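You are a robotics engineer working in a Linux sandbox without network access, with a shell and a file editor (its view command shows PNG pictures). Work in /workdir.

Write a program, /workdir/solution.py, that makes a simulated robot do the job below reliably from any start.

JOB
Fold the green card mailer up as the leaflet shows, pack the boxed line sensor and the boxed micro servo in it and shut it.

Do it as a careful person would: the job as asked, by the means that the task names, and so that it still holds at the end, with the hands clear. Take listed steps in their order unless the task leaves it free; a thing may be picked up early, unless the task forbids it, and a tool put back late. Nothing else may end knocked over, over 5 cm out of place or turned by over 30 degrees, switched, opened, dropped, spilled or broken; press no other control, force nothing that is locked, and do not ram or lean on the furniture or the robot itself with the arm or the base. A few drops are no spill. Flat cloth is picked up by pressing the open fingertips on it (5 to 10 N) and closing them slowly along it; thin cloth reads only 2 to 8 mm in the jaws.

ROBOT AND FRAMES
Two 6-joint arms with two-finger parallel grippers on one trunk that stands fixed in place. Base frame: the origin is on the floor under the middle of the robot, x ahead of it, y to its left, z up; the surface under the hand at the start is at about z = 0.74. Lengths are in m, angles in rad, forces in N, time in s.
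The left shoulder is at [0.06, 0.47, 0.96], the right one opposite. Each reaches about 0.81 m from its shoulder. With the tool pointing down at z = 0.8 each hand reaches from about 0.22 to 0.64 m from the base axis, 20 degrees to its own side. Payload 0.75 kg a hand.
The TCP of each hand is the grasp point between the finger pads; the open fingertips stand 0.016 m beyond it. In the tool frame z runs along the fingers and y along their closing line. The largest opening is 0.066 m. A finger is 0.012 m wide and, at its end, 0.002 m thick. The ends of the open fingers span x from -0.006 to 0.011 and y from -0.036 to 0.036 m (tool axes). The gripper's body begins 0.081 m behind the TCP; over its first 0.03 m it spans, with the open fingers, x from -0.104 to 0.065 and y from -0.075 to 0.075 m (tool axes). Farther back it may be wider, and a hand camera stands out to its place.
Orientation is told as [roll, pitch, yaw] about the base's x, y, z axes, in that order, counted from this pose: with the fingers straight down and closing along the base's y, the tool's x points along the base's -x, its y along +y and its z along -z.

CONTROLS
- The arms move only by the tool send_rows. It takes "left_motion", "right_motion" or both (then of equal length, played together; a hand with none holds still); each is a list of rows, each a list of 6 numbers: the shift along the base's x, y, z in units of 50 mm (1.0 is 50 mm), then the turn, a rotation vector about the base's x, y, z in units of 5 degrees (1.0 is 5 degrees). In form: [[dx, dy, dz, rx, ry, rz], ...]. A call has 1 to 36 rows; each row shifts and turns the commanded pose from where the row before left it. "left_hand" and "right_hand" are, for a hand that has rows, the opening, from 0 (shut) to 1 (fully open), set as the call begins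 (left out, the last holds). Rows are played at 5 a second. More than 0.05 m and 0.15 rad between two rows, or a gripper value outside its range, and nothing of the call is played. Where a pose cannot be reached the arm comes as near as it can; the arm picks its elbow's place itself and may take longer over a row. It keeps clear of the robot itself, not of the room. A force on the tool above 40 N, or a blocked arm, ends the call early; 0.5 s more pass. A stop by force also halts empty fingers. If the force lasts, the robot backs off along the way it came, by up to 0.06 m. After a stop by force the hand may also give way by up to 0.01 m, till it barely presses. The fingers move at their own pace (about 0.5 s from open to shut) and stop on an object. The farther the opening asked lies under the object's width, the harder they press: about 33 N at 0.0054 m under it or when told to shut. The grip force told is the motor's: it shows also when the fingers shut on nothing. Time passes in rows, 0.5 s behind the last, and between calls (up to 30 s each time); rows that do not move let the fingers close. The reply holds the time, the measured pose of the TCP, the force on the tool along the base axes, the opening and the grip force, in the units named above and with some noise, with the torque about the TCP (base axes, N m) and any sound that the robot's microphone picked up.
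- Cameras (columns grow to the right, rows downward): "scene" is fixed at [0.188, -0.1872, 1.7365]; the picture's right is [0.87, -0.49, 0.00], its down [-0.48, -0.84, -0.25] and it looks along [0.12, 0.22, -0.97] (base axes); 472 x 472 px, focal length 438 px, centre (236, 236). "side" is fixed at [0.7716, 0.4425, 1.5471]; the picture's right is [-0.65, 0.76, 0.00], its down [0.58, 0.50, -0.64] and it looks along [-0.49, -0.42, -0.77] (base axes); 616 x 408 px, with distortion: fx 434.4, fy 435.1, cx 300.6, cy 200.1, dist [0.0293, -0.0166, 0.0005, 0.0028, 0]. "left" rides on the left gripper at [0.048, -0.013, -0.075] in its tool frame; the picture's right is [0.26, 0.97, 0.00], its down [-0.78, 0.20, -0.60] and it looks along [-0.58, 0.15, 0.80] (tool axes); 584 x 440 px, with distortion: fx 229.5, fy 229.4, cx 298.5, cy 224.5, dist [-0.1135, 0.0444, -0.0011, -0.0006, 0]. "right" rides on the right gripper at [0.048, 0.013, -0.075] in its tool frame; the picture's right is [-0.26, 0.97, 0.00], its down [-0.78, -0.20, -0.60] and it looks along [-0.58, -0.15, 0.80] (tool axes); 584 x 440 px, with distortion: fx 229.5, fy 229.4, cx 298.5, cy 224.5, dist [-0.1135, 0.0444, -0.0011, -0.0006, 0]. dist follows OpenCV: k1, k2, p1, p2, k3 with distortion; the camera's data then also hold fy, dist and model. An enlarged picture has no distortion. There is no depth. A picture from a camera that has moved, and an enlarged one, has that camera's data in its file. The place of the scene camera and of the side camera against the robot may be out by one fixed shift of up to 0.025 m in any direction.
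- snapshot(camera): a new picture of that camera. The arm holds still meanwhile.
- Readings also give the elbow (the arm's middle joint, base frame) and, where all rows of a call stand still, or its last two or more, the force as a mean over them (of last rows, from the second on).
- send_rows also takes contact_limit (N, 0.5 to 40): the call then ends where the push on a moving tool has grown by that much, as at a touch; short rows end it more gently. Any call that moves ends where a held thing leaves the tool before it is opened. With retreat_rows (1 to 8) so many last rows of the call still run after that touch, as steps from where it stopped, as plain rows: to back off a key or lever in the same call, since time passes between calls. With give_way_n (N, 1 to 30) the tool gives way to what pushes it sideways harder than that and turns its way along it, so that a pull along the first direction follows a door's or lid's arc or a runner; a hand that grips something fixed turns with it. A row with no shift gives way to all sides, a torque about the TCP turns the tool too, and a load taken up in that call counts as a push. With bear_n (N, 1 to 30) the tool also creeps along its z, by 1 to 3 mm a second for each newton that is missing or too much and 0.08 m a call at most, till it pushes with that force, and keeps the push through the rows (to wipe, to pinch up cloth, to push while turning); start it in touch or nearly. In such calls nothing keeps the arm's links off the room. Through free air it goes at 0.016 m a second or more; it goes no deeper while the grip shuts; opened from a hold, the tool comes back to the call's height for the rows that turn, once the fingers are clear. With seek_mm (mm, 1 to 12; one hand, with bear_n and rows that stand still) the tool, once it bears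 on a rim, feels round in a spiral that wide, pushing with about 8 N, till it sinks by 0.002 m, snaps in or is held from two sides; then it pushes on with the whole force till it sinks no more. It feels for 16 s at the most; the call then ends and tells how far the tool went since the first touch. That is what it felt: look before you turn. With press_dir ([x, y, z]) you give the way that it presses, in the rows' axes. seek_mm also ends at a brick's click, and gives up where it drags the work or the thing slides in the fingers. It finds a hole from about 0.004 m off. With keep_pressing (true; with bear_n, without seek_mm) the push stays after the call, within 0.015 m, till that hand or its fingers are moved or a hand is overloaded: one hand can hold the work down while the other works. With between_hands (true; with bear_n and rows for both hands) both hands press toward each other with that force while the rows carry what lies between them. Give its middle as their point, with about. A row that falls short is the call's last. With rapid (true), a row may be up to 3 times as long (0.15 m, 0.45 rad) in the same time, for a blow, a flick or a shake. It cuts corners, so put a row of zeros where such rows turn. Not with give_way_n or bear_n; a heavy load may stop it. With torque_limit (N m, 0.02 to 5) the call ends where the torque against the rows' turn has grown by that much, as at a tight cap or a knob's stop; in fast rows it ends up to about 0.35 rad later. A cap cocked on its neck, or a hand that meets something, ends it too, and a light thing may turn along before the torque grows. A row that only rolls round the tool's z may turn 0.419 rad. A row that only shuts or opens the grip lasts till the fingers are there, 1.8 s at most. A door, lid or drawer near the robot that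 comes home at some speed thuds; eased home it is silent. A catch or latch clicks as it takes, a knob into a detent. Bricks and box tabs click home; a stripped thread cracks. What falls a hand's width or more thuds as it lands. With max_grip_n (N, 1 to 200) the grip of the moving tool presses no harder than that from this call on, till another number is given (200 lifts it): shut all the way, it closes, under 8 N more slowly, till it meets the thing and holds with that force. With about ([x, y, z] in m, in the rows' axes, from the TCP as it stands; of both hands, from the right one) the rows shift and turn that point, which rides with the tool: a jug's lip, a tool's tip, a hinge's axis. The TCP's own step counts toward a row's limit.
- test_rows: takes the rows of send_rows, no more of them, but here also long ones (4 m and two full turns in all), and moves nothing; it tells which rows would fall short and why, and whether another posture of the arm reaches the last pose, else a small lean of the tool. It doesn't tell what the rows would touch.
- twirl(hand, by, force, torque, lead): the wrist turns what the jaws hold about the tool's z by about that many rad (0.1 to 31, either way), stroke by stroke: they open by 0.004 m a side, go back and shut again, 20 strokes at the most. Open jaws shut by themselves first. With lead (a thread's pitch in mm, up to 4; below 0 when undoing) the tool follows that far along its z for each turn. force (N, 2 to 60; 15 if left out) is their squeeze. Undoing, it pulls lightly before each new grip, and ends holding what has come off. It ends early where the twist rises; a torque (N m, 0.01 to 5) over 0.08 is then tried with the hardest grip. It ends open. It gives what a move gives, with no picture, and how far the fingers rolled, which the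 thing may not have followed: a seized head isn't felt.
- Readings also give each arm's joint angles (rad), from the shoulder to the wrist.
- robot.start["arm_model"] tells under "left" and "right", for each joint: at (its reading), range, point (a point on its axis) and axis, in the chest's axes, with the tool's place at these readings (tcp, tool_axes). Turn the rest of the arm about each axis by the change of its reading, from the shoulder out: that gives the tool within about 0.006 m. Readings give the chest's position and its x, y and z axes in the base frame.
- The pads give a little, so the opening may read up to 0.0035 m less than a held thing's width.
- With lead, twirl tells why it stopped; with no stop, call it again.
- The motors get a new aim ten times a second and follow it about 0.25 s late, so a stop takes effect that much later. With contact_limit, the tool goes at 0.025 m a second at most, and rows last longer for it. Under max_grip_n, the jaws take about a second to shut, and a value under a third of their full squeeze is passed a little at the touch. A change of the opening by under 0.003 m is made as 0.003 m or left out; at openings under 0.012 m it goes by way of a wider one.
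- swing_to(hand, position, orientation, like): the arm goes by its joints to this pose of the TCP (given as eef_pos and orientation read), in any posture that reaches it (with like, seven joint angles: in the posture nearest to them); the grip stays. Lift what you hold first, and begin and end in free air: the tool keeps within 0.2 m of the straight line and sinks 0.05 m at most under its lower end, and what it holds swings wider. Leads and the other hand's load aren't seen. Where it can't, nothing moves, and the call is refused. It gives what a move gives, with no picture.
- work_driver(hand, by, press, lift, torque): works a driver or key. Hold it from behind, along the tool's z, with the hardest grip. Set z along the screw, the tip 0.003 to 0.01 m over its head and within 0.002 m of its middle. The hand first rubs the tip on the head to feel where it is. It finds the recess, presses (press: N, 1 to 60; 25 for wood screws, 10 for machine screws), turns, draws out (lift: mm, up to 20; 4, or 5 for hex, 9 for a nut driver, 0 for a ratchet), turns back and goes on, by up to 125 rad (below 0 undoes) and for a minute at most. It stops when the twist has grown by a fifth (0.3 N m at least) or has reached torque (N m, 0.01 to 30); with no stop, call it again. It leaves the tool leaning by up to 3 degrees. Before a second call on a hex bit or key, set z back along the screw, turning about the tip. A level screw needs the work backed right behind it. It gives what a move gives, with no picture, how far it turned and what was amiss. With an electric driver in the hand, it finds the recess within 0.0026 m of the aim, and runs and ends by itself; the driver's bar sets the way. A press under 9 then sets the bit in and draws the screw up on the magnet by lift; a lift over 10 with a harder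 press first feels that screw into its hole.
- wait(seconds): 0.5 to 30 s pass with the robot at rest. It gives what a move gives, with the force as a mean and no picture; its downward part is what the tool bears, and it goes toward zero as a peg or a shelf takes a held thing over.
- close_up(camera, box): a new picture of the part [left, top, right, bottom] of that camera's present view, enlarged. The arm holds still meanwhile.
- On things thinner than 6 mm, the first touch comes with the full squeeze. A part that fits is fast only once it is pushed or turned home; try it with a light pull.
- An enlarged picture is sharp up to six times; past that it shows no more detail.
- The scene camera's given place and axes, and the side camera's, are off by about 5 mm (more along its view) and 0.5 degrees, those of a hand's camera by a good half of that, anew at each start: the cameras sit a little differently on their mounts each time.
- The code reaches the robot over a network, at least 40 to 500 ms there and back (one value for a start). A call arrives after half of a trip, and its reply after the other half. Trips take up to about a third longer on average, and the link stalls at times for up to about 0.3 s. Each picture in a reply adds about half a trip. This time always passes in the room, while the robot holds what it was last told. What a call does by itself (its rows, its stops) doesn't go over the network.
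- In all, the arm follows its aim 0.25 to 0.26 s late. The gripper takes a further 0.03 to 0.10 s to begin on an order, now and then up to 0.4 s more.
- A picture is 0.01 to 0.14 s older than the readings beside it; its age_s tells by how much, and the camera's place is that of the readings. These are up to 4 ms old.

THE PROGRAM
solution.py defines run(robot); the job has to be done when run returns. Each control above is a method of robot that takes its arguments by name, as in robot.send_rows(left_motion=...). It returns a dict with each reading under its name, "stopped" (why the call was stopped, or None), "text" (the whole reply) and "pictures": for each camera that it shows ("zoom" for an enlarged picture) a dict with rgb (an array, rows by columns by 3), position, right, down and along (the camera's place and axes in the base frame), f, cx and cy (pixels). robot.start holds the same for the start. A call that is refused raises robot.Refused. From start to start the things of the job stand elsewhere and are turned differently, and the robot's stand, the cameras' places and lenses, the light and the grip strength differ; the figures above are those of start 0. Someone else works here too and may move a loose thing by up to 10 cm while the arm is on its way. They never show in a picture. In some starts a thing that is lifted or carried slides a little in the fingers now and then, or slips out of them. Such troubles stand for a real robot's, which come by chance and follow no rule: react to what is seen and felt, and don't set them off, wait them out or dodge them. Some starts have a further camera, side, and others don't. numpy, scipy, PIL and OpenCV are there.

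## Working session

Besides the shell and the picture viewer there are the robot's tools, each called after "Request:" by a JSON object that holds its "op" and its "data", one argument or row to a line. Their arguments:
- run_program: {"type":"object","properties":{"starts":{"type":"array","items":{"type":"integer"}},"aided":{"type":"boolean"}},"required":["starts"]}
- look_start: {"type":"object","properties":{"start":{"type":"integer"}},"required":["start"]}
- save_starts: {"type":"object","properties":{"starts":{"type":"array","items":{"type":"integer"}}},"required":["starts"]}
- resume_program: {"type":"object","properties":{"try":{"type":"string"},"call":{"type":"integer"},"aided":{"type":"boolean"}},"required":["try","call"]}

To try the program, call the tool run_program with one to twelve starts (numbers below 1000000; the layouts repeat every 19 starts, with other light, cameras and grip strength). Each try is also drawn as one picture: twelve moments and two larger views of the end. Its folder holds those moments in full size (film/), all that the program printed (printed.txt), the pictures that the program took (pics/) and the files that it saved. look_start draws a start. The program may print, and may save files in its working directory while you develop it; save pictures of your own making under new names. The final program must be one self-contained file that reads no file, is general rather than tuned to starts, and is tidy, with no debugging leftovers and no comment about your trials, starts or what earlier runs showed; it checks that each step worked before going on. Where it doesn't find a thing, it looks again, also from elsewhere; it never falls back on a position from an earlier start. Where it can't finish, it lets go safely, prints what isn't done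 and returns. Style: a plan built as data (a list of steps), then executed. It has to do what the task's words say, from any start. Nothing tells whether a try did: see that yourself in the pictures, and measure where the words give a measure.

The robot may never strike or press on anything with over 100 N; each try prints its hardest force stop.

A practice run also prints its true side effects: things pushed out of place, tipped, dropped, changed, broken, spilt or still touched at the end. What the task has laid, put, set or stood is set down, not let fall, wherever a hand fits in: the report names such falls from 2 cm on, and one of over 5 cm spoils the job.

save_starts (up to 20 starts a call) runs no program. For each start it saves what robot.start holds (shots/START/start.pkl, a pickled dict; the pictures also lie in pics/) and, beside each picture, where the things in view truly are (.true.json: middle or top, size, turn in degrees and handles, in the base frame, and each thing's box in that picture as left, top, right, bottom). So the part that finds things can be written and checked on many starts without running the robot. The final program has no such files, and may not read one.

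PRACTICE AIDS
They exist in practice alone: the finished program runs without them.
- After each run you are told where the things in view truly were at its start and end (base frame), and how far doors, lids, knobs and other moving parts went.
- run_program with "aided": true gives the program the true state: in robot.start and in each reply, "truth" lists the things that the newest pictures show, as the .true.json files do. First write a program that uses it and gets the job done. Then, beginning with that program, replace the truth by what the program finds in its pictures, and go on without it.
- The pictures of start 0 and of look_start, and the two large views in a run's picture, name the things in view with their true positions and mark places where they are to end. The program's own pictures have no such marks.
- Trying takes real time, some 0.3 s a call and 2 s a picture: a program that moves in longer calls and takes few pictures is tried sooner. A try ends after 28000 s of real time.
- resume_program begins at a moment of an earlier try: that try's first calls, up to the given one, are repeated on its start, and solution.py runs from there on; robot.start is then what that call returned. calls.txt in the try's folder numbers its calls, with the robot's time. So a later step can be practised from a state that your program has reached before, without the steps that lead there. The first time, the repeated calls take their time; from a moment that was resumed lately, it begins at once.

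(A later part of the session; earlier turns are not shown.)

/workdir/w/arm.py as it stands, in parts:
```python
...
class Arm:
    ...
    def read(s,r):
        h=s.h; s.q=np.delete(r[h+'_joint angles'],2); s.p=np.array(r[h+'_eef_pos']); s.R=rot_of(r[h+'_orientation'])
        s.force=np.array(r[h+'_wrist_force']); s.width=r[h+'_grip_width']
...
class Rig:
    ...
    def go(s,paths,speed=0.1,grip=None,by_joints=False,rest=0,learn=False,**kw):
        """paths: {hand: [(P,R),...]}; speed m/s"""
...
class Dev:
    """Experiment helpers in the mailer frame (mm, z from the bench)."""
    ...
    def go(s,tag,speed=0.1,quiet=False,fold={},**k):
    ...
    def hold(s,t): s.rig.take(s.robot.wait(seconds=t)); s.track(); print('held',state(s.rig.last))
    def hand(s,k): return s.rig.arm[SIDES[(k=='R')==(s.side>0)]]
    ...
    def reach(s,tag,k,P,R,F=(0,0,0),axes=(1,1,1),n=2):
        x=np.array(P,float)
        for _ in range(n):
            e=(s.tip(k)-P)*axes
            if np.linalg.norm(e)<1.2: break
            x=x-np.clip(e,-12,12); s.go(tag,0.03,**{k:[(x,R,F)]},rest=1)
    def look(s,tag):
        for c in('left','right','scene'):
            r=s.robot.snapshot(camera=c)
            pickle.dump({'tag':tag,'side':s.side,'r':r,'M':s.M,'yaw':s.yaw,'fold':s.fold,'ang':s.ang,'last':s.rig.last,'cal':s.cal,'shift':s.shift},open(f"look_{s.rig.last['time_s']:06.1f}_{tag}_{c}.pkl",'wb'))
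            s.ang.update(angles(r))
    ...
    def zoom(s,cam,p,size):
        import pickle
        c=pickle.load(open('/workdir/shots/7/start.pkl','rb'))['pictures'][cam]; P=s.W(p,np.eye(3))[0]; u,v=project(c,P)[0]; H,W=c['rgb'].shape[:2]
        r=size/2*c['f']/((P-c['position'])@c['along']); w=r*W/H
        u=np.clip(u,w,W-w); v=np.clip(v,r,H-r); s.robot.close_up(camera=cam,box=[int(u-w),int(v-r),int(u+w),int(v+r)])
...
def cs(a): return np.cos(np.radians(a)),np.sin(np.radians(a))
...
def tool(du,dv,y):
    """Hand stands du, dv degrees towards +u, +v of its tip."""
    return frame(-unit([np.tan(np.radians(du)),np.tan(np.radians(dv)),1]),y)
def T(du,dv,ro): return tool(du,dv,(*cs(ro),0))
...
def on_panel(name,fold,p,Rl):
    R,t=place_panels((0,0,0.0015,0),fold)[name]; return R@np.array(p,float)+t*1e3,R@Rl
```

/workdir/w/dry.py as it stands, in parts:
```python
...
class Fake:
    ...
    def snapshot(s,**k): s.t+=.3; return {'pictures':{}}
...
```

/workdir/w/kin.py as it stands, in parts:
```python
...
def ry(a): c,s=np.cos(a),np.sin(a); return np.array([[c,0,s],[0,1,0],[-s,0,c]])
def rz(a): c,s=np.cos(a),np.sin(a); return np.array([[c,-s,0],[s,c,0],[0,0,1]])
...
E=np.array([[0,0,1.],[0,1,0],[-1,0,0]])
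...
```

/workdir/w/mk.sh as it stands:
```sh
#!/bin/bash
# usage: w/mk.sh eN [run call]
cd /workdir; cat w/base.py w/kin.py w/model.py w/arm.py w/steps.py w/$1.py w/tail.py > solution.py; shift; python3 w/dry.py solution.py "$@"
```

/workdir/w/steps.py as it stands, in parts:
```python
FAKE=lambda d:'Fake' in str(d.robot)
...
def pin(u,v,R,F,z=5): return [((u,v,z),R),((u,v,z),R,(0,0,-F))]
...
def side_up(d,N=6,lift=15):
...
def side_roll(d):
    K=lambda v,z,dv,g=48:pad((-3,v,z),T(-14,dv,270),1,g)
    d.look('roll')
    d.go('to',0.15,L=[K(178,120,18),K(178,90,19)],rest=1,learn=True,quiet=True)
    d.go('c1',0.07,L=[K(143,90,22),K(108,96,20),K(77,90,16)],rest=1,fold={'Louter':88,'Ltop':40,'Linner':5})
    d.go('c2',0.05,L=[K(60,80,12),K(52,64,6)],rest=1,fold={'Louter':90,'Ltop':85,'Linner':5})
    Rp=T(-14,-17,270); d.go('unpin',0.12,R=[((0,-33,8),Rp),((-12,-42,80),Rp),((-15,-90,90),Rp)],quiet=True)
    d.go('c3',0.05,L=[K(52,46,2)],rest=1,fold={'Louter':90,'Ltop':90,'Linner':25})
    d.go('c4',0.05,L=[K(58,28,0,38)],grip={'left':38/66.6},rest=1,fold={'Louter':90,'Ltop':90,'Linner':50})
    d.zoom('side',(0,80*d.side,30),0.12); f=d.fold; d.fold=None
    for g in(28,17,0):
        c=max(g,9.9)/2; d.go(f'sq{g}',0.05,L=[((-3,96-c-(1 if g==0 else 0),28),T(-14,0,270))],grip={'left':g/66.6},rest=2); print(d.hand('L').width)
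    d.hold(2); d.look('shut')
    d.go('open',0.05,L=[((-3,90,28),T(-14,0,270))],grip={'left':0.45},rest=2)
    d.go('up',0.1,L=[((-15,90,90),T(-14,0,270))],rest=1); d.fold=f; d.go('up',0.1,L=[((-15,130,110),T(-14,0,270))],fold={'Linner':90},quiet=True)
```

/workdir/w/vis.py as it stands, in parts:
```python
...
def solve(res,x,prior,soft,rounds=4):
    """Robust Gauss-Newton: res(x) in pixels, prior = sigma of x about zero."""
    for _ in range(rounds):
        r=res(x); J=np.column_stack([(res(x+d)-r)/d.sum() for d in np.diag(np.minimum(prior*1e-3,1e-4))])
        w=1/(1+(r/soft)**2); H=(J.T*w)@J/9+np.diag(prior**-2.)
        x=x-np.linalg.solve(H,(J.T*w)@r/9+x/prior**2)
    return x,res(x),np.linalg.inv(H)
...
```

View /workdir/w/m.png

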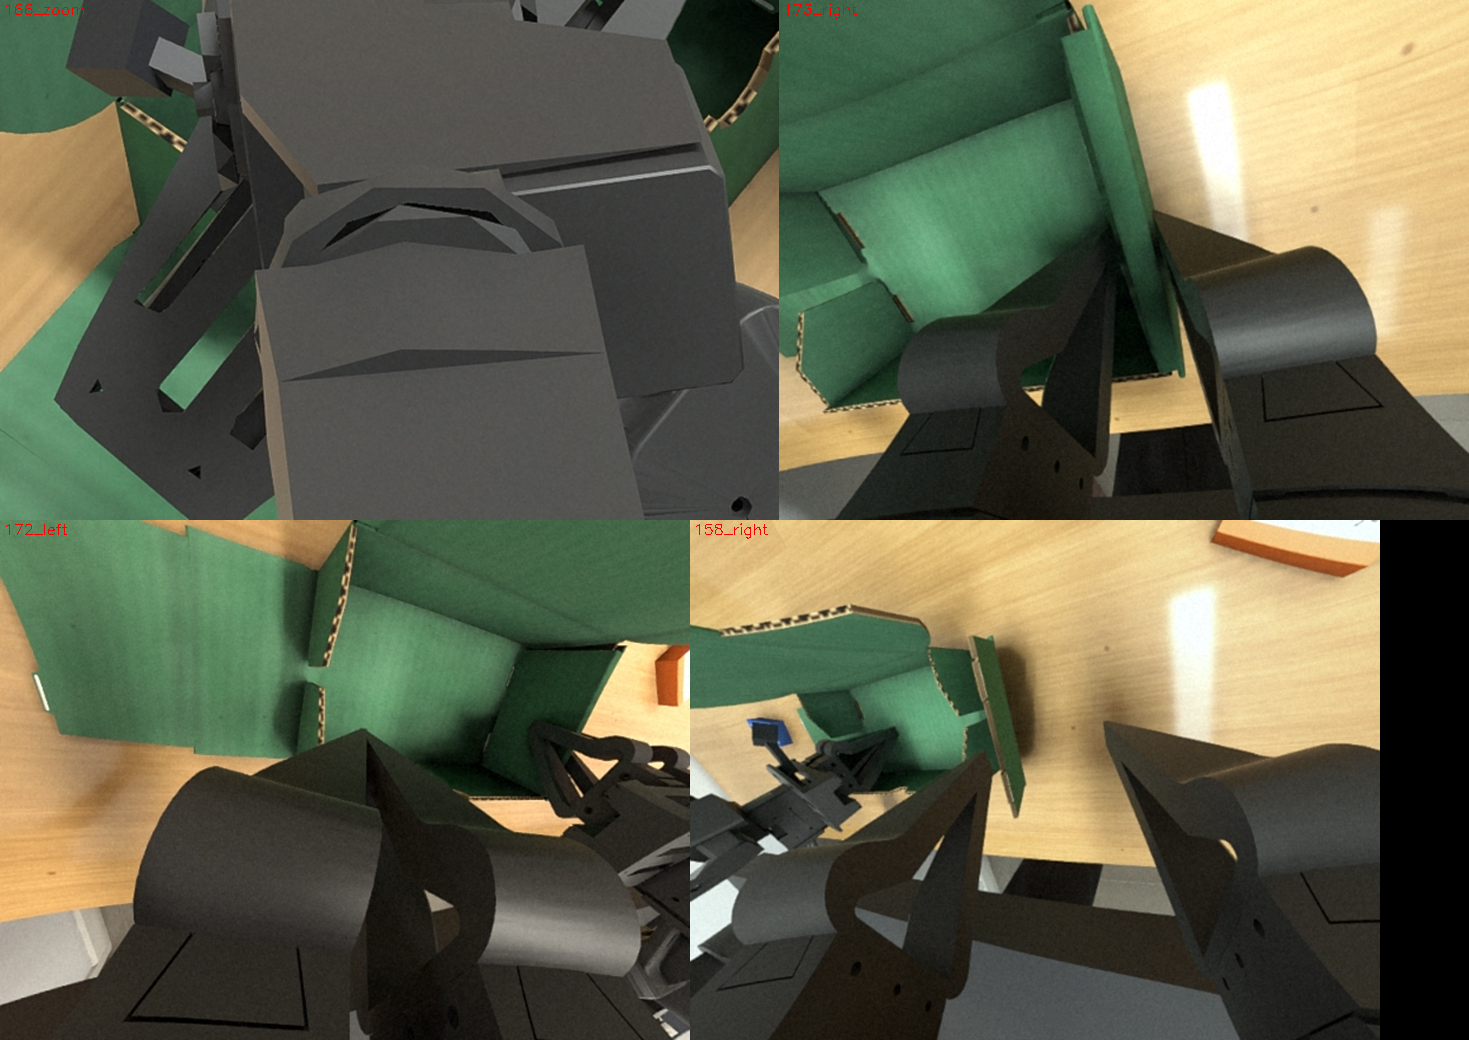

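```bash
cd /workdir; python3 - <<'E'
s=open('w/steps.py').read()
i=s.index("    d.zoom('side',(0,80*d.side,30),0.12); f=d.fold")
s=s[:i]+'''    side_lock(d)
def side_lock(d):
    f=d.fold; d.fold=None; R=T(-14,0,270)
    d.go('sq27',0.04,L=[((-3,82,26),R,(0,0,-1)),((-3,83,10),R,(0,0,-3))],grip={'left':27/66.6},rest=2); print(d.hand('L').width)
    d.go('sq0',0.05,L=[((-3,88,10),R,(0,0,-1))],grip={'left':0},rest=5); print(d.hand('L').width)
    if d.hand('L').width>0.012:
        for k in range(2):
            d.go('again',0.05,L=[((-3,84,8),R,(0,0,-3))],grip={'left':24/66.6},rest=2)
            d.go('sq0',0.05,L=[((-3,88,8),R)],grip={'left':0},rest=5); print(d.hand('L').width)
            if d.hand('L').width<0.012: break
    d.look('shut')
    d.go('open',0.05,L=[((-3,90,12),R)],grip={'left':0.45},rest=2)
    if d.ang.get('Linner' if d.side>0 else 'Rinner',90)<80: raise Halt
    d.go('up',0.1,L=[((-18,90,90),R)],rest=1); d.fold=f; d.go('up',0.1,L=[((-15,130,110),R)],fold={'Linner':90},quiet=True)
'''
open('w/steps.py','w').write(s)
E
cat > w/e24.py <<'E'
def main(robot):
    d=Dev(robot,run='038_start7'); d.fold={'front':90,'back':88,'Lwing':5,'Lfear':90,'Rfear':90,'Lbear':90,'Rbear':90,'Router':90,'Rtop':90,'Rinner':50}
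    d.side=-1; side_lock(d)
    d.side=1; side_up(d); side_roll(d)
    d.go('park',0.2,L=[((-40,300,200),T(0,0,300))],R=[((-40,-300,200),T(0,0,240))],by_joints=True); d.look('end')
E
cat w/dry.py; w/mk.sh e24 038_start7 135
```

```text
"""Kinematic dry run: python3 w/dry.py solution.py [run call]"""
import sys,pickle,os,json,io,contextlib
src=open(sys.argv[1]).read(); os.makedirs('/tmp/dry',exist_ok=True); os.chdir('/tmp/dry')
G={'__name__':'x'}; exec(src,G); globals().update({k:v for k,v in G.items() if not k.startswith('__')})
from scipy.spatial import cKDTree
def boxpts(x,y,z,n=4): return np.array([(a,b,c) for a in np.linspace(*x,n) for b in np.linspace(*y,n+2) for c in np.linspace(*z,3)])
def grip_pts(g):
    P=[boxpts((-20,25),(-65,65),(-111,-81)),boxpts((-25,25),(-22,22),(-200,-111)),boxpts((-104,-55),(-22,22),(-130,-81)),boxpts((35,65),(-28,28),(-100,-72))]
    for s in(1,-1):
        for d in(0,10,25,45,70,97):
            w=min(d*.38,24)
            P.append(np.array([(x,s*(33.3*g+y),15.6-d) for x in(-1.3-w,8.45+w) for y in(d*.115,1.3+min(d*.34,38))]))
    return np.vstack(P)*1e-3
BOX={'rail':((-20,25),(-65,65),(-111,-81)),'body':((-28,28),(-25,25),(-260,-111)),'d405':((-104,-20),(-22,22),(-130,-81)),'pod':((25,65),(-28,28),(-100,-72))}
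def panel_pts():
    out={}
    for n,(_,_,_,poly) in PANELS.items():
        g=np.array([(a,b,0) for a in np.arange(-.114,.28,.006) for b in np.arange(-.222,.222,.006)])
        out[n]=np.vstack([g[inside(poly,g)],RIM[1][RIM[0]==n]])
    return out
PP=panel_pts()
def card_gap(h,q,g,d,fold):
    p,R=fk(h,q)[:2]; out={}
    for n,(Q,t) in place_panels((*d.M[:2],0.7415,d.yaw),fold).items():
        X=((PP[n]@Q.T+t-p)@R)*1e3
        for k,b in BOX.items():
            b=np.array(b); out[h[0]+k+'-'+n]=np.linalg.norm(np.maximum(0,np.maximum(b[:,0]-X,X-b[:,1])),axis=1).min()
        dd=15.6-X[:,2]; m=(dd>25)&(dd<100)
        if m.any():
            X=X[m]; dd=dd[m]; w=np.minimum(.38*dd,24); y=np.abs(X[:,1])-33.3*g
            out[h[0]+'finger-'+n]=np.maximum(np.abs(X[:,0]-3.6)-4.9-w,np.maximum(.115*dd-y,y-1.3-np.minimum(.34*dd,38))).min()
    return out
class Fake:
    class Refused(Exception): pass
    def __init__(s):
        s.start=pickle.load(open('/workdir/shots/7/start.pkl','rb')); s.t=0; s.g={'left':1,'right':1}
        if len(sys.argv)>2:
            T={l.split()[0]:float(l.split()[1]) for l in open(f'/workdir/runs/{sys.argv[2]}/calls.txt')}[sys.argv[3]]
            s.start=[r for r in (json.loads(l)['r'] for l in open(f'/workdir/runs/{sys.argv[2]}/log.jsonl')) if r['time_s']<=T+.06][-1]; s.t=s.start['time_s']; sys.stderr.write(f'from {s.t}\n')
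        s.r=dict(s.start); s.r.pop('pictures',0); s.truth=s.r.get('truth',[]); s.rig=None
    def reply(s): return dict(s.r,time_s=s.t,stopped=None,text='')
    def pts(s,h,q):
        p,R=fk(h,q)[:2]; return p+grip_pts(s.g[h])@R.T
    def send_rows(s,**k):
        rig=sys._getframe(1).f_locals.get('s'); Q=sys._getframe(1).f_locals['Q']; i0=sys._getframe(1).f_locals['i']; n=max(len(k.get(h+'_motion',[])) for h in SIDES)
        for h in SIDES: s.g[h]=k.get(h+'_hand',s.g[h])
        worst={'table':9,'plate':9,'hands':9,'q4':9,'lim':9}
        f=sys._getframe(2).f_locals; d=f['s']; gaps={}; N=len(list(Q.values())[0])
        for i in range(n):
            q={h:(Q[h][i0+i][:6] if h in Q else rig.arm[h].aim+rig.arm[h].off) for h in SIDES}; P={h:s.pts(h,q[h]) for h in SIDES}
            worst['hands']=min(worst['hands'],cKDTree(P['left']).query(P['right'])[0].min())
            if d.fold is not None:
                t=(i0+i+1)/N; fold={k:d.was.get(k,0)+(v-d.was.get(k,0))*t for k,v in d.fold.items()}
                for h in SIDES:
                    for k2,v in card_gap(h,q[h],s.g[h],d,fold).items(): gaps[k2]=min(gaps.get(k2,99),v)
            for h in Q:
                b=P[h][:288]; worst['table']=min(worst['table'],b[:,2].min()-0.74)
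                worst['plate']=min(worst['plate'],np.maximum(P[h][:,0]-0.177,P[h][:,2]-0.833).min()); worst['q4']=min(worst['q4'],abs(q[h][4]))
                worst['lim']=min(worst['lim'],(q[h]-[-3,-1.815,0.035,-3.05,-1.83,-3.05]).min(),([3,1.22,3.107,3.05,2.2,3.05]-q[h]).min(),(q[h][2]-0.45))
        bad=[f'{a}={v*(1e3 if a in("table","plate","hands") else 1):.2f}' for a,v in worst.items() if v<{'table':.012,'plate':.035,'hands':.02,'q4':.22,'lim':.15}[a]]
        bad+=[f'{a}={v:.0f}' for a,v in gaps.items() if v<(3 if 'finger' in a else 8)]
        s.t+=n*.2+.7
        for h in Q:
            q=rig.arm[h].aim; p,R=fk(h,q)[:2]; s.r[h+'_eef_pos']=list(p); s.r[h+'_orientation']=list(rpy_of(R)); s.r[h+'_joint angles']=list(np.insert(q,2,0)); s.r[h+'_grip_width']=s.g[h]*.066
        f=sys._getframe(2).f_locals
        if bad or '-v' in os.environ.get('V',''): sys.stderr.write(f"{f.get('tag','')} n={n} {' '.join(bad)} "+' '.join(h[0]+f3(rig.arm[h].aim,2) for h in Q)+'\n')
        return s.reply()
    def wait(s,seconds): s.t+=seconds; return s.reply()
    def snapshot(s,**k): s.t+=.3; return {'pictures':{}}
    close_up=snapshot
r=Fake()
with contextlib.redirect_stdout(io.StringIO()): G['run'](r)
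print('sim time',round(r.t))
sim time 311from 304.8
```

Request:
{"op": "resume_program", "data": {
  "try": "038_start7",
  "call": 135,
  "aided": true
}}

```text
start 7: the program ran to its end; ended at 367 s after 47 calls; force stops 0; side effects: none; picture: runs/039_start7/film.png
truly, at the start (base frame, m): green card mailer middle [0.355, 0.01, 0.741], turned -90.0 degrees; boxed line sensor middle [0.456, -0.285, 0.748], turned -122.0 degrees; green card mailer inside top [0.359, 0.01, 0.743], turned -90.0 degrees; boxed micro servo middle [0.414, 0.328, 0.748], turned -103.0 degrees; green card mailer left outer wall middle [0.355, 0.133, 0.741], turned to -0.0 degrees (shut 90.0, open 0.0); green card mailer left wall top middle [0.355, 0.166, 0.741], turned to 0.0 degrees (shut 90.0, open 0.0); green card mailer left front ear middle [0.273, 0.124, 0.741], turned to -0.0 degrees (shut 90.0, open 0.0); green card mailer left inner wall middle [0.355, 0.199, 0.741], turned to 0.0 degrees (shut 90.0, open 0.0); green card mailer left back ear middle [0.437, 0.124, 0.741], turned to 0.0 degrees (shut 90.0, open 0.0); green card mailer right wall top middle [0.355, -0.145, 0.741], turned to 0.0 degrees (shut 90.0, open 0.0); green card mailer right outer wall middle [0.355, -0.113, 0.741], turned to -0.0 degrees (shut 90.0, open 0.0); green card mailer right inner wall middle [0.355, -0.178, 0.741], turned to 0.0 degrees (shut 90.0, open 0.0); green card mailer right front ear middle [0.273, -0.103, 0.741], turned to -0.0 degrees (shut 90.0, open 0.0); green card mailer front wall middle [0.272, 0.01, 0.741], turned to 0.0 degrees (shut 90.0, open 0.0); green card mailer right back ear middle [0.438, -0.103, 0.741], turned to 0.0 degrees (shut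 90.0, open 0.0); green card mailer back wall middle [0.439, 0.01, 0.741], turned to -0.0 degrees (shut 90.0, open 0.0)
truly, at the end (base frame, m): green card mailer middle [0.376, 0.017, 0.741], turned -91.0 degrees; boxed line sensor middle [0.456, -0.285, 0.748], turned -122.0 degrees; green card mailer inside top [0.38, 0.017, 0.743], turned -91.0 degrees; boxed micro servo middle [0.414, 0.328, 0.748], turned -103.0 degrees; green card mailer left lid wing middle [0.438, 0.119, 0.853], turned to 4.3 degrees (shut 90.0, open 0.0); green card mailer right lid wing middle [0.435, -0.088, 0.853], turned to -0.2 degrees (shut 90.0, open 0.0); green card mailer left wall top middle [0.378, 0.107, 0.801], turned to 77.3 degrees (shut 90.0, open 0.0); green card mailer right wall top middle [0.375, -0.073, 0.801], turned to 79.2 degrees (shut 90.0, open 0.0); green card mailer left outer wall middle [0.378, 0.11, 0.771], turned to 89.6 degrees (shut 90.0, open 0.0); green card mailer right outer wall middle [0.375, -0.077, 0.771], turned to 89.6 degrees (shut 90.0, open 0.0); green card mailer left front ear middle [0.348, 0.108, 0.77], turned to 89.5 degrees (shut 90.0, open 0.0); green card mailer right front ear middle [0.344, -0.072, 0.77], turned to 89.5 degrees (shut 90.0, open 0.0); green card mailer left inner wall middle [0.378, 0.103, 0.773], turned to 101.8 degrees (shut 90.0, open 0.0); green card mailer right inner wall middle [0.375, -0.069, 0.773], turned to 100.0 degrees (shut 90.0, open 0.0); green card mailer left back ear middle [0.411, 0.106, 0.771], turned to 89.5 degrees (shut 90.0, open 0.0); green card mailer right back ear middle [0.407, -0.074, 0.771], turned to 89.5 degrees (shut 90.0, open 0.0)
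truly, parts that move: green card mailer left outer wall turns from 90 (shut) to 0 (open) degrees: -0 at the start, -0 to 90.5 on the way, 89.6 at the end; green card mailer left wall top turns from 90 (shut) to 0 (open) degrees: 0 at the start, -0.1 to 99.1 on the way, 77.3 at the end; green card mailer left front ear turns from 90 (shut) to 0 (open) degrees: -0 at the start, -19.5 to 153.3 on the way, 89.5 at the end; green card mailer left inner wall turns from 90 (shut) to 0 (open) degrees: 0 at the start, 0 to 108.4 on the way, 101.8 at the end; green card mailer left back ear turns from 90 (shut) to 0 (open) degrees: 0 at the start, -32.9 to 151.6 on the way, 89.5 at the end; green card mailer right wall top turns from 90 (shut) to 0 (open) degrees: 0 at the start, -0.1 to 99.1 on the way, 79.2 at the end; green card mailer right outer wall turns from 90 (shut) to 0 (open) degrees: -0 at the start, -0 to 90.4 on the way, 89.6 at the end; green card mailer right inner wall turns from 90 (shut) to 0 (open) degrees: 0 at the start, 0 to 109.3 on the way, 100 at the end
78 back=86 front=90
a90 l[-1.9 68.7 105.5]e[0 -3 4]F[0 0 3] M[380 28 741]-92/0 Lfrontear=91 Linner=6 Llidwing=4 Louter=87 Ltop=6 Rbackear=90 Rfrontear=90 Rinner=101 Router=90 Rtop=78 back=86 front=90
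t25 l[-6.7 53.6 98.6]e[-5 -6 1]F[-2 7 2] r[-2.4 -37.4 4.4]e[-2 -4 -1]F[5 4 15] M[378 26 741]-92/0 Lfrontear=91 Linner=12 Llidwing=4 Louter=90 Ltop=18 Rbackear=90 Rfrontear=90 Rinner=101 Router=90 Rtop=78 back=86 front=90
t55 l[-5.9 44.4 90.9]e[-4 -3 3]F[-3 4 4] r[-2.3 -38.2 4.2]e[-2 -5 -1]F[6 7 12] M[376 24 741]-92/0 Lfrontear=91 Linner=12 Llidwing=4 Louter=90 Ltop=41 Rbackear=90 Rfrontear=90 Rinner=101 Router=90 Rtop=78 back=86 front=90
rel l[1.7 187.3 130.1]e[3 -1 2]F[3 -2 -1] r[-1.7 -38.1 4.2]e[-2 -5 -1]F[3 5 10] M[375 23 741]-92/0 Linner=1 Llidwing=4 Ltop=18 Rbackear=90 Rfrontear=90 Rinner=101 Router=90 Rtop=79 back=86 front=90
c1 l[-1.8 100.6 84.1]e[-0 1 0]F[-2 3 1] M[375 22 741]-92/0 Lfrontear=91 Linner=4 Llidwing=4 Louter=90 Ltop=26 Rbackear=90 Rfrontear=90 Rinner=100 Router=90 Rtop=79 back=86 front=90
c2 l[-1.8 79.4 64.0]e[1 4 2]F[-2 4 2] M[375 22 741]-92/0 Lbackear=90 Lfrontear=91 Linner=10 Llidwing=4 Louter=90 Ltop=75 Rbackear=90 Rfrontear=90 Rinner=100 Router=90 Rtop=79 front=90
c3 l[-2.0 75.9 48.4]e[1 -0 3]F[-2 4 3] M[375 21 741]-92/0 Lbackear=90 Lfrontear=91 Linner=12 Llidwing=4 Louter=90 Ltop=99 Rbackear=90 Rfrontear=90 Rinner=100 Router=90 Rtop=79
c4 l[-1.8 76.0 32.3]e[1 -1 4]F[-2 2 4] M[375 22 741]-92/0 Lbackear=90 Lfrontear=91 Linner=36 Louter=90 Ltop=99 Rbackear=90 Rfrontear=90 Rinner=100 Router=90 Rtop=79 front=90
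sq27 l[-2.7 79.5 17.2]e[0 -3 7]F[-0 -2 11] M[375 20 741]-92/0 Lbackear=90 Lfrontear=90 Linner=61 Louter=90 Ltop=98 Rbackear=90 Rfrontear=90 Rinner=100 Router=90 Rtop=79 front=90
0.0252
sq0 l[-2.4 85.3 17.0]e[1 -3 7]F[1 -4 1] M[376 16 743]-91/1 Lbackear=90 Lfrontear=90 Linner=108 Louter=90 Ltop=72 Rbackear=90 Rfrontear=90 Rinner=100 Router=90 Rtop=79 front=90
0.0084
open l[-2.0 89.5 18.6]e[1 -1 7]F[-2 1 0] M[376 17 741]-91/0 Lbackear=90 Lfrontear=90 Linner=102 Louter=90 Ltop=77 Rbackear=90 Rfrontear=90 Rinner=100 Router=90 Rtop=79 front=90
up l[-18.8 90.4 94.2]e[-1 0 4]F[2 -2 -1] M[376 17 741]-91/0 Lbackear=90 Lfrontear=90 Linner=102 Llidwing=4 Louter=90 Ltop=77 Rbackear=90 Rfrontear=90 Rinner=100 Router=90 Rtop=79
park l[-37.4 299.6 202.6]e[3 -0 3]F[2 -3 0] r[-40.1 -299.1 202.9]e[-0 1 3]F[3 1 0] M[376 17 741]-91/0 Lbackear=90 Lfrontear=90 Linner=102 Llidwing=4 Louter=90 Ltop=77 Rbackear=90 Rfrontear=90 Rinner=100 Router=90 Rtop=79
```

```bash
cd /workdir/runs/039_start7; head -12 printed.txt | cut -c1-240; grep -ci click log.jsonl; tail -8 calls.txt; ls pics | tail -12
```

```text
sq27 r[-1.2 -78.9 16.3]e[2 4 6]F[-1 -1 9] M[381 29 741]-91/0 Lbackear=90 Lfrontear=91 Llidwing=4 Rbackear=90 Rfrontear=90 Rinner=61 Router=90 Rtop=98 back=87 front=90
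0.0263
sq0 r[-1.4 -84.7 16.1]e[2 3 6]F[0 4 2] M[382 34 742]-91/0 Lbackear=90 Lfrontear=91 Llidwing=4 Rbackear=90 Rfrontear=90 Rinner=109 Router=90 Rtop=71 back=87 front=90
0.0084
open r[-0.3 -89.3 18.3]e[3 1 6]F[-3 -4 1] M[382 33 741]-91/0 Lbackear=90 Lfrontear=91 Llidwing=4 Rbackear=90 Rfrontear=90 Rinner=102 Router=90 Rtop=77 back=87 front=90
up r[-18.9 -85.5 93.0]e[-1 4 3]F[3 5 -2] M[382 33 741]-91/0 Lbackear=90 Lfrontear=91 Llidwing=4 Rbackear=90 Rfrontear=90 Rinner=102 Router=90 Rtop=77 front=90
mini l[-1.1 181.9 22.0]e[-1 -1 -1]F[-1 9 -2] M[381 32 741]-91/0 Lbackear=90 Lfrontear=91 Linner=5 Louter=1 Ltop=5 Rbackear=90 Rfrontear=90 Rinner=101 Router=90 Rtop=78 back=87 front=90
back l[0.4 187.7 9.0]e[0 0 1]F[-3 3 6] r[-1.0 -37.0 4.5]e[-1 -4 -1]F[5 9 16] M[380 30 741]-92/0 Lbackear=90 Lfrontear=91 Rbackear=90 Rfrontear=90 Rinner=101 Router=90 Rtop=78 back=87 front=90
in l[-2.8 182.0 9.0]e[-3 -1 1]F[-3 7 5] M[380 29 741]-92/0 Lbackear=90 Lfrontear=91 Rbackear=90 Rfrontear=90 Rinner=101 Router=90 Rtop=78 back=86 front=90
a15 l[-2.1 177.4 38.0]e[-2 0 -1]F[-2 5 -3] M[380 28 741]-92/0 Lbackear=90 Lfrontear=91 Linner=8 Louter=6 Ltop=9 Rbackear=90 Rfrontear=90 Rinner=101 Router=90 Rtop=78 back=86 front=90
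a35 l[-1.0 158.1 76.9]e[-1 -0 1]F[-0 2 -1] M[380 28 741]-92/0 Lfrontear=91 Linner=12 Llidwing=4 Louter=23 Ltop=14 Rbackear=90 Rfrontear=90 Rinner=101 Router=90 Rtop=78 back=86 front=90
a90 l[-1.9 68.7 105.5]e[0 -3 4]F[0 0 3] M[380 28 741]-92/0 Lfrontear=91 Linner=6 Llidwing=4 Louter=87 Ltop=6 Rbackear=90 Rfrontear=90 Rinner=101 Router=90 Rtop=78 back=86 front=90
0
175 359.3 s snapshot
176 360.8 s send_rows
177 362.6 s send_rows
178 363.9 s send_rows
179 366.1 s send_rows
180 366.3 s snapshot
181 366.6 s snapshot
182 367.0 s snapshot
209_left.json
209_left.png
210_right.json
210_right.png
211_scene.json
211_scene.png
216_left.json
216_left.png
217_right.json
217_right.png
218_scene.json
218_scene.png
```

View /workdir/runs/039_start7/film.png

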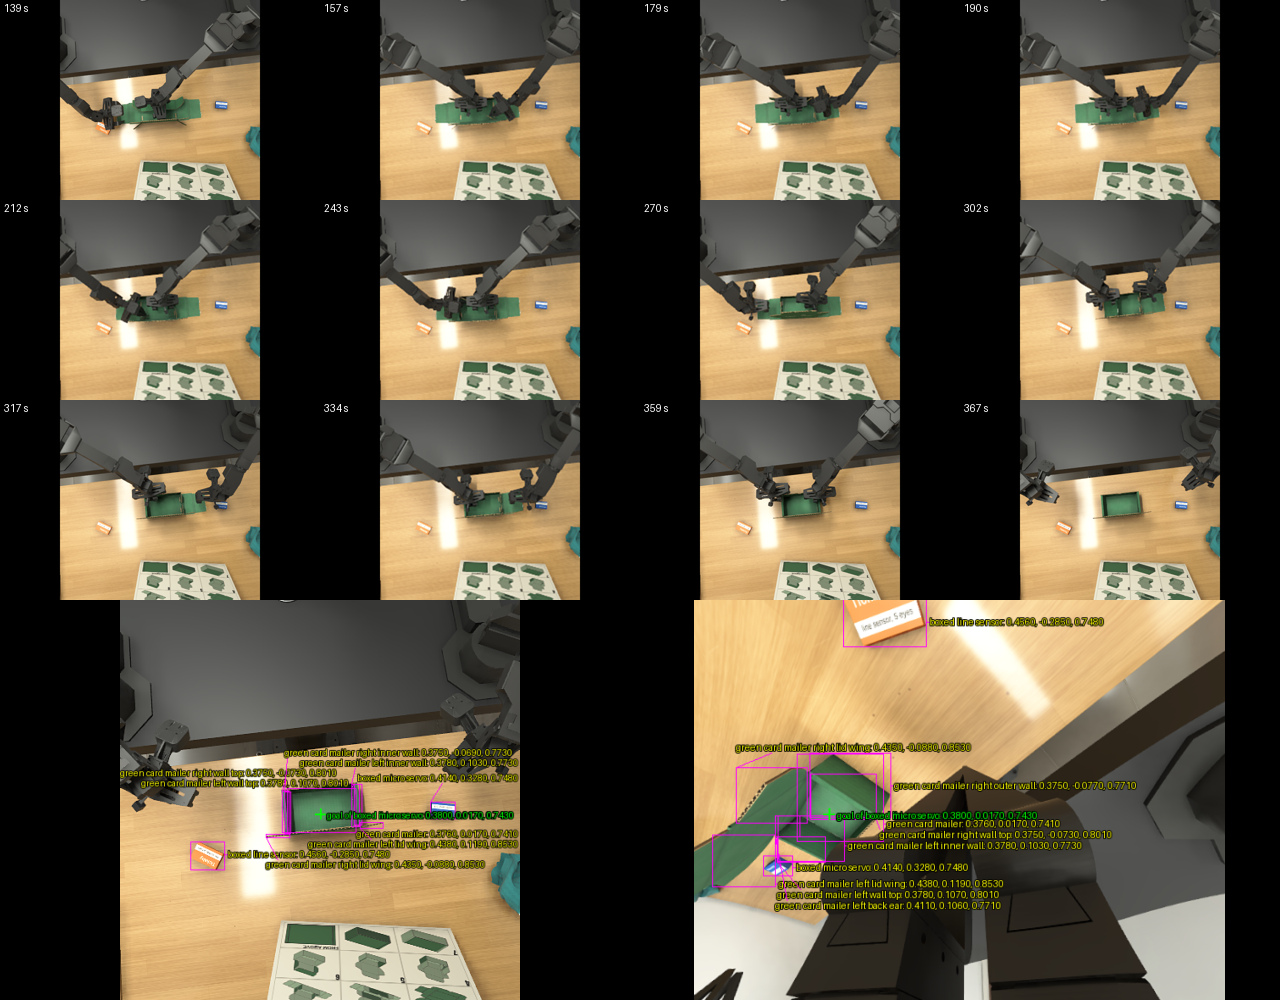

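```bash
cd /workdir
cat >> w/steps.py <<'E'
def item(d,name):
    for t in d.robot.snapshot(camera='scene').get('truth',[]) if not FAKE(d) else d.robot.start['truth']:
        if name in t['name']:
            p=rz(-d.yaw)@(np.r_[np.array(t['centre'][:2])+d.shift[:2],0.74]-d.M)*1e3
            return p*[1,d.side,1],((d.side*(t['yaw']-np.degrees(d.yaw))+90)%180-90)
def pack(d,name,v,w):
    p,a=item(d,name); print(name,p,a); R=T(-16,0,270); Q=rz(np.radians(a))@R
    d.go('to',0.2,L=[(p+[0,0,90],Q)],by_joints=True,grip={'left':1},quiet=True)
    d.look('item')
    d.go('to',0.1,L=[(p+[0,0,30],Q)],learn=True,rest=1,quiet=True)
    d.go('down',0.05,L=[(p+[0,0,6],Q)],rest=1)
    d.go('grip',L=[(p+[0,0,6],Q)],grip={'left':0},rest=5,max_grip_n=15,quiet=True); print(d.hand('L').width)
    d.go('carry',0.15,L=[(p+[0,0,100],Q),((-15,170,105),R),((-10,v,100),R),((0,v,80),R)],learn=True,rest=1); print(d.hand('L').width)
    d.look('carry')
    d.go('set',0.06,L=[((4,v,40),R),((5,v,8),R,(0,0,-1))],rest=2)
    d.go('free',L=[((5,v,9),R)],grip={'left':(w+9)/66.6},rest=2,max_grip_n=200,quiet=True)
    d.go('up',0.12,L=[((0,v,40),R),((-12,v,100),R),((-30,200,130),R)],quiet=True)
def wing_tip(a,r,s,R,f=0,lid=0):
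    P,Q=on_panel('Lwing',{'back':90,'lid':lid,'Lwing':a},(113+s,81.85+r,0),np.eye(3)); n=-Q[:,2]
    return P+n*(1.5+4.85*abs(n@R[:,0])+1.3*abs(n@R[:,1])),R,-f*n
def wing(d,vp,top=150,peak=1):
    Rp=T(-14,-14,270); E=lambda a,du,f=0,l=0:wing_tip(a,40,52,T(du,np.interp(a,(-25,45),(54,48)),30),f,l)
    d.go('to',0.2,L=[((-30,220,130),T(-5,30,40)),((60,200,120),T(-10,48,30))],R=[((-30,-170,130),T(-10,-10,240)),((-14,vp,90),Rp)],grip={'left':0,'right':0},by_joints=True,quiet=True)
    d.look('wing')
    d.go('down',0.12,L=[((95,165,112),T(-8,54,30))],R=[((-2,vp,24),Rp)],learn=True,rest=1,quiet=True)
    d.go('pin',0.05,R=pin(-2,vp,Rp,20),L=[E(-25,-6)],quiet=True)
    d.go('w30',0.04,L=[E(0,-8,.5),E(25,-16,peak,3*peak)],fold={'Lwing':25},rest=1)
    d.go('w150',0.06,L=[E(a,t,f,l) for a,t,f,l in((50,-25,1,4),(75,-31,1,3),(100,-31,1,1),(125,-31,1,0),(top,-31,1,-1))],fold={'Lwing':top},rest=1)
    d.reach('fix','L',*E(top,-31,1,-1),n=1)
    d.look('wing150')
    d.hold(10)
    d.go('ret',0.08,L=[E(120,-31),E(98,-31),(E(98,-31)[0]+[0,35,0],E(98,-31)[1])],fold={'Lwing':90},rest=1)
    d.go('away',0.15,L=[((-10,190,130),T(-10,48,30))],R=[((-2,vp,8),Rp),((-22,vp,90),Rp),((-50,-60,110),Rp)])
def lidR(psi,dv=25): return ry(np.radians(-psi))@tool(0,dv,U)
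def corner(phi,tau,psi,g):
    """Fingertips on the outer faces of lid and tuck."""
    el=np.array([cs(phi)[0],0,-cs(phi)[1]]); et=np.array([cs(180-phi+tau)[0],0,cs(180-phi+tau)[1]]); nl=np.cross(el,V); nt=np.cross(V,et)
    C=np.array([54.1,0,60.4])-104.4*el; R=lidR(psi); y=R[:,1]
    dl,dt=np.linalg.solve(np.column_stack([el,-et])[[0,2]],(g*y-1.5*(nl-nt))[[0,2]])
    return C+dl*el+1.5*nl-g/2*y-2*np.cross(V,y),R
def on_lid(phi,s,psi,g,F=0):
    el=np.array([cs(phi)[0],0,-cs(phi)[1]]); nl=np.cross(el,V); R=lidR(psi)
    return np.array([54.1,0,60.4])-s*el+3.5*nl-g/2*R[:,1],R,-F*nl
def ledge(d):
    Rp=T(8,-42,90); X=lambda v,z,F=(0,0,0):((0,v,z),Rp,F)
    d.go('to',0.2,R=[((-30,-200,130),T(0,-30,150)),X(-125,100)],L=[((-20,170,200),lidR(15)),((54,10,250),lidR(0))],grip={'right':9/66.6,'left':0.6},by_joints=True,quiet=True)
    d.look('ledge')
    d.go('near',0.1,R=[X(-99,72)],L=[((54,0,228),lidR(0))],learn=True,rest=1,quiet=True)
    d.go('touch',0.02,R=[X(-93,65),X(-91,63),X(-91,60,(0,1,-18))],rest=2)
    d.zoom('scene',(0,-90,60),0.1)
def tuck(d,top=88):
    def K(psi,r=12,lid=0):
        R=lidR(psi); el=np.array([-cs(90-lid)[0],0,cs(90-lid)[1]]); a=max(psi-8,0)
        return np.array([54.1,0,60.4])+104.4*el+r*np.array([-cs(a)[1],0,cs(a)[0]]),R
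    d.go('fork',0.08,L=[K(0)],quiet=True)
    f=d.fold; d.fold=None
    d.go('t35',0.05,L=[K(0),K(12),K(40,12,-2)],grip={'left':7/66.6},rest=1)
    d.go('t85',0.08,L=[K(65,12,-4),K(top,12,-6)],rest=3)
    d.go('back',0.1,L=[K(65,12,-2),K(45)],quiet=True)
    d.go('out',0.1,L=[K(45,70)],grip={'left':0.35},rest=1); d.fold={**f,'tuck':42}
def shut(d,t0=42,g=40,tau=116):
    def on_tuck(t,r,psi,f=0,lid=0):
        R=lidR(psi); P,Q=on_panel('tuck',{'back':90,'lid':lid,'tuck':t},(217.4+r,0,-1.5),np.eye(3)); return P+g/2*R[:,1]-2*np.cross(V,R[:,1]),R,f*Q[:,2]
    d.go('over',0.12,L=[((20,0,245),lidR(20)),on_tuck(t0-25,48,0)],grip={'left':g/66.6},rest=1,learn=True,quiet=True)
    d.look('corner')
    d.go('t116',0.05,L=[on_tuck(t0,42,0),on_tuck(65,42,0,1.5,3),on_tuck(90,42,0,2,3),corner(86,tau,0,g)+((0,0,-2),)],rest=1,fold={'tuck':tau})
    for ph,ps,F in((70,0,(-1,0,-3)),(55,6,(0,0,-3)),(40,20,(1.5,0,-2)),(30,29,(2,0,-1.5)),(20,36,(2,0,-1.5))):
        d.go(f'phi{ph}',0.05,L=[corner(ph,tau,ps,g)+(F,)],rest=1,fold={'lid':90-ph})
        if ph in(40,20): d.zoom('side',(-20,0,70),0.14)
    d.go('let',0.05,L=[on_lid(17,80,10,g,1.5)],rest=1,fold={'lid':73,'tuck':104})
    d.go('press',0.05,L=[on_lid(8,84,3,g,2),on_lid(0,86,0,g,6)],rest=1,fold={'lid':90,'tuck':90})
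    d.hold(12)
    d.go('up',0.08,L=[((-50,0,70),lidR(0)),((-50,20,130),lidR(0))],rest=2)
    d.go('up',0.08,R=[((0,-92,64),T(8,-42,90)),((0,-120,110),T(8,-42,90))],rest=1)
    d.hold(5)
E
cat > w/e25.py <<'E'
def main(robot):
    d=Dev(robot,run='039_start7'); d.fold={'front':90,'back':90,'Lwing':4,**{s+k:90 for s in 'LR' for k in('fear','bear','outer','top','inner')}}
    pack(d,'servo',37,36); d.side=-1; pack(d,'sensor',33,44)
    d.side=1; wing(d,8); d.side=-1; wing(d,0,peak=3); d.side=1
    ledge(d); tuck(d); shut(d)
    d.go('park',0.2,L=[((-40,300,200),T(0,0,300))],R=[((-40,-300,200),T(0,0,240))],by_joints=True); d.look('end')
E
sed -i "s/s.r=dict(s.start); s.r.pop/s.start['truth']=s.start.get('truth',[])+[t for t in pickle.load(open('\/workdir\/shots\/7\/start.pkl','rb')).get('truth',json.load(open('\/workdir\/shots\/7\/pics\/000_scene.true.json')) if 0 else []) if 'boxed' in t['name']]\n        s.r=dict(s.start); s.r.pop/" w/dry.py; ls shots/7 shots/7/pics; head -c 600 shots/7/pics/*scene.true.json; V=-v w/mk.sh e25 039_start7 179
```

```text
shots/7:
pics
start.pkl

shots/7/pics:
000_left.json
000_left.png
000_left.true.json
000_right.json
000_right.png
000_right.true.json
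000_scene.json
000_scene.png
000_scene.true.json
000_side.json
000_side.png
000_side.true.json
{"time_s": 0.0, "things": [{"name": "green card mailer", "centre": [0.355, 0.01, 0.741], "size": [0.186, 0.108, 0.003], "yaw": -90.0, "tilt": 0, "foot_top_z": [0.74, 0.743], "box": [189, 211, 279, 270]}, {"name": "boxed line sensor", "centre": [0.456, -0.285, 0.748], "size": [0.072, 0.044, 0.016], "yaw": -122.0, "tilt": 0, "foot_top_z": [0.74, 0.756], "box": [83, 285, 123, 318]}, {"name": "green card mailer inside", "top": [0.359, 0.01, 0.743], "size": [0.142, 0.081], "yaw": -90.0}, {"name": "boxed micro servo", "centre": [0.414, 0.328, 0.748], "size": [0.058, 0.036, 0.017], "yaw": -103.0, "tisim time 553from 366.1
to n=8  l[0.57 0.35 1.89 -0.39 0.97 -1.01]
to n=5  l[0.57 0.49 1.92 -0.43 0.82 -0.94]
down n=4  l[0.57 0.55 1.92 -0.45 0.76 -0.91]
grip n=6  l[0.57 0.55 1.92 -0.45 0.76 -0.91]
carry n=21  l[1.06 0.62 1.46 -0.37 0.90 -1.90]
set n=9  l[1.05 0.76 1.47 -0.41 0.75 -1.85]
free n=3  l[1.05 0.76 1.47 -0.41 0.75 -1.85]
up n=11  l[0.87 0.12 2.09 -0.37 0.74 -2.05]
to n=36  r[0.40 0.29 1.93 0.19 0.74 1.89]
to n=4  r[0.37 0.33 1.92 0.21 0.69 2.31]
to n=5  r[0.37 0.47 1.95 0.29 0.53 2.22]
down n=4  r[0.37 0.53 1.95 0.33 0.47 2.17]
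grip n=6  r[0.37 0.53 1.95 0.33 0.47 2.17]
carry n=36 lim=0.01 r[0.66 0.25 1.99 -0.12 0.63 -2.58]
carry n=13  r[1.08 0.73 1.24 -0.34 1.06 -1.92]
set n=9  r[1.08 0.87 1.25 -0.37 0.92 -1.87]
free n=3  r[1.08 0.86 1.25 -0.37 0.92 -1.87]
up n=11  r[0.94 0.19 1.97 -0.36 0.84 -2.00]
to n=24  l[0.30 0.35 2.03 1.15 0.77 -1.76] r[1.08 0.69 1.31 -0.19 0.83 -2.00]
down n=4  l[0.32 0.52 1.84 1.22 0.86 -1.81] r[1.06 0.82 1.30 -0.20 0.71 -2.00]
pin n=12  l[0.44 0.52 1.83 1.27 0.79 -1.76] r[1.06 0.86 1.30 -0.20 0.67 -1.99]
w30 n=6 lfinger-Lwing=-1 l[0.53 0.37 2.06 1.44 0.57 -1.88]
w150 n=9  l[0.79 0.40 2.02 2.01 0.25 -2.22]
ret n=6  l[0.68 0.28 2.24 2.05 0.37 -2.37]
away n=13  l[0.39 0.17 2.27 1.26 0.70 -1.83] r[1.08 0.42 1.70 -0.21 0.71 -1.98]
to n=24  l[1.05 0.57 1.53 -0.19 0.68 -2.03] r[0.38 0.36 2.00 1.22 0.75 -1.76]
down n=4 lrail-Lwing=5 l[1.03 0.71 1.53 -0.20 0.54 -2.03] r[0.39 0.53 1.81 1.29 0.84 -1.82]
pin n=12 lrail-Lwing=6 l[1.03 0.75 1.53 -0.20 0.50 -2.02] r[0.51 0.55 1.78 1.33 0.77 -1.76]
w30 n=7 rfinger-Rwing=-1 r[0.62 0.40 2.01 1.53 0.54 -1.90]
w150 n=9 q4=0.21 rfinger-Rwing=3 r[0.85 0.46 1.91 2.08 0.22 -2.25]
ret n=6  r[0.76 0.32 2.16 2.21 0.34 -2.46]
away n=12  l[1.05 0.34 1.85 -0.20 0.59 -2.01] r[0.49 0.20 2.24 1.36 0.66 -1.83]
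to n=24  l[0.80 0.58 0.98 0.25 1.26 -0.79] r[0.59 0.45 1.87 1.00 0.79 -0.11]
near n=3  l[0.81 0.61 0.99 0.25 1.21 -0.79] r[0.65 0.55 1.81 1.06 0.74 -0.14]
touch n=12  r[0.66 0.59 1.79 1.08 0.72 -0.16]
fork n=4  l[0.81 0.63 1.13 0.27 1.06 -0.85]
t35 n=8  l[1.02 0.41 1.67 -0.80 0.34 -0.10]
t85 n=13  l[1.16 0.66 1.88 -2.43 1.04 1.24]
back n=8  l[1.05 0.40 1.73 -1.15 0.33 0.22]
out n=4  l[1.12 0.28 1.75 -1.00 0.44 0.09]
over n=9  l[0.80 0.64 1.00 0.26 1.18 -0.81]
t116 n=10 lfinger-lid=-1 lfinger-tuck=-1 l[0.85 0.59 1.29 0.29 0.93 -0.87]
phi70 n=4 lfinger-lid=1 lfinger-tuck=1 l[0.87 0.57 1.39 0.30 0.85 -0.87]
phi55 n=4  l[0.93 0.51 1.54 0.22 0.67 -0.83]
phi40 n=4  l[1.04 0.46 1.74 -0.15 0.36 -0.52]
phi30 n=5  l[1.11 0.47 1.83 -0.80 0.23 0.09]
phi20 n=5  l[1.16 0.51 1.89 -1.47 0.26 0.75]
let n=10  l[1.02 0.50 1.72 0.15 0.45 -0.74]
press n=4  l[0.98 0.56 1.66 0.38 0.57 -0.90]
up n=8  l[0.95 0.41 1.68 0.32 0.71 -0.85]
up n=11  r[0.60 0.44 1.85 0.97 0.80 -0.07]
park n=23  l[0.54 -0.08 2.03 -0.08 1.16 -2.05] r[0.63 -0.03 1.97 -0.06 1.21 -1.97]
```

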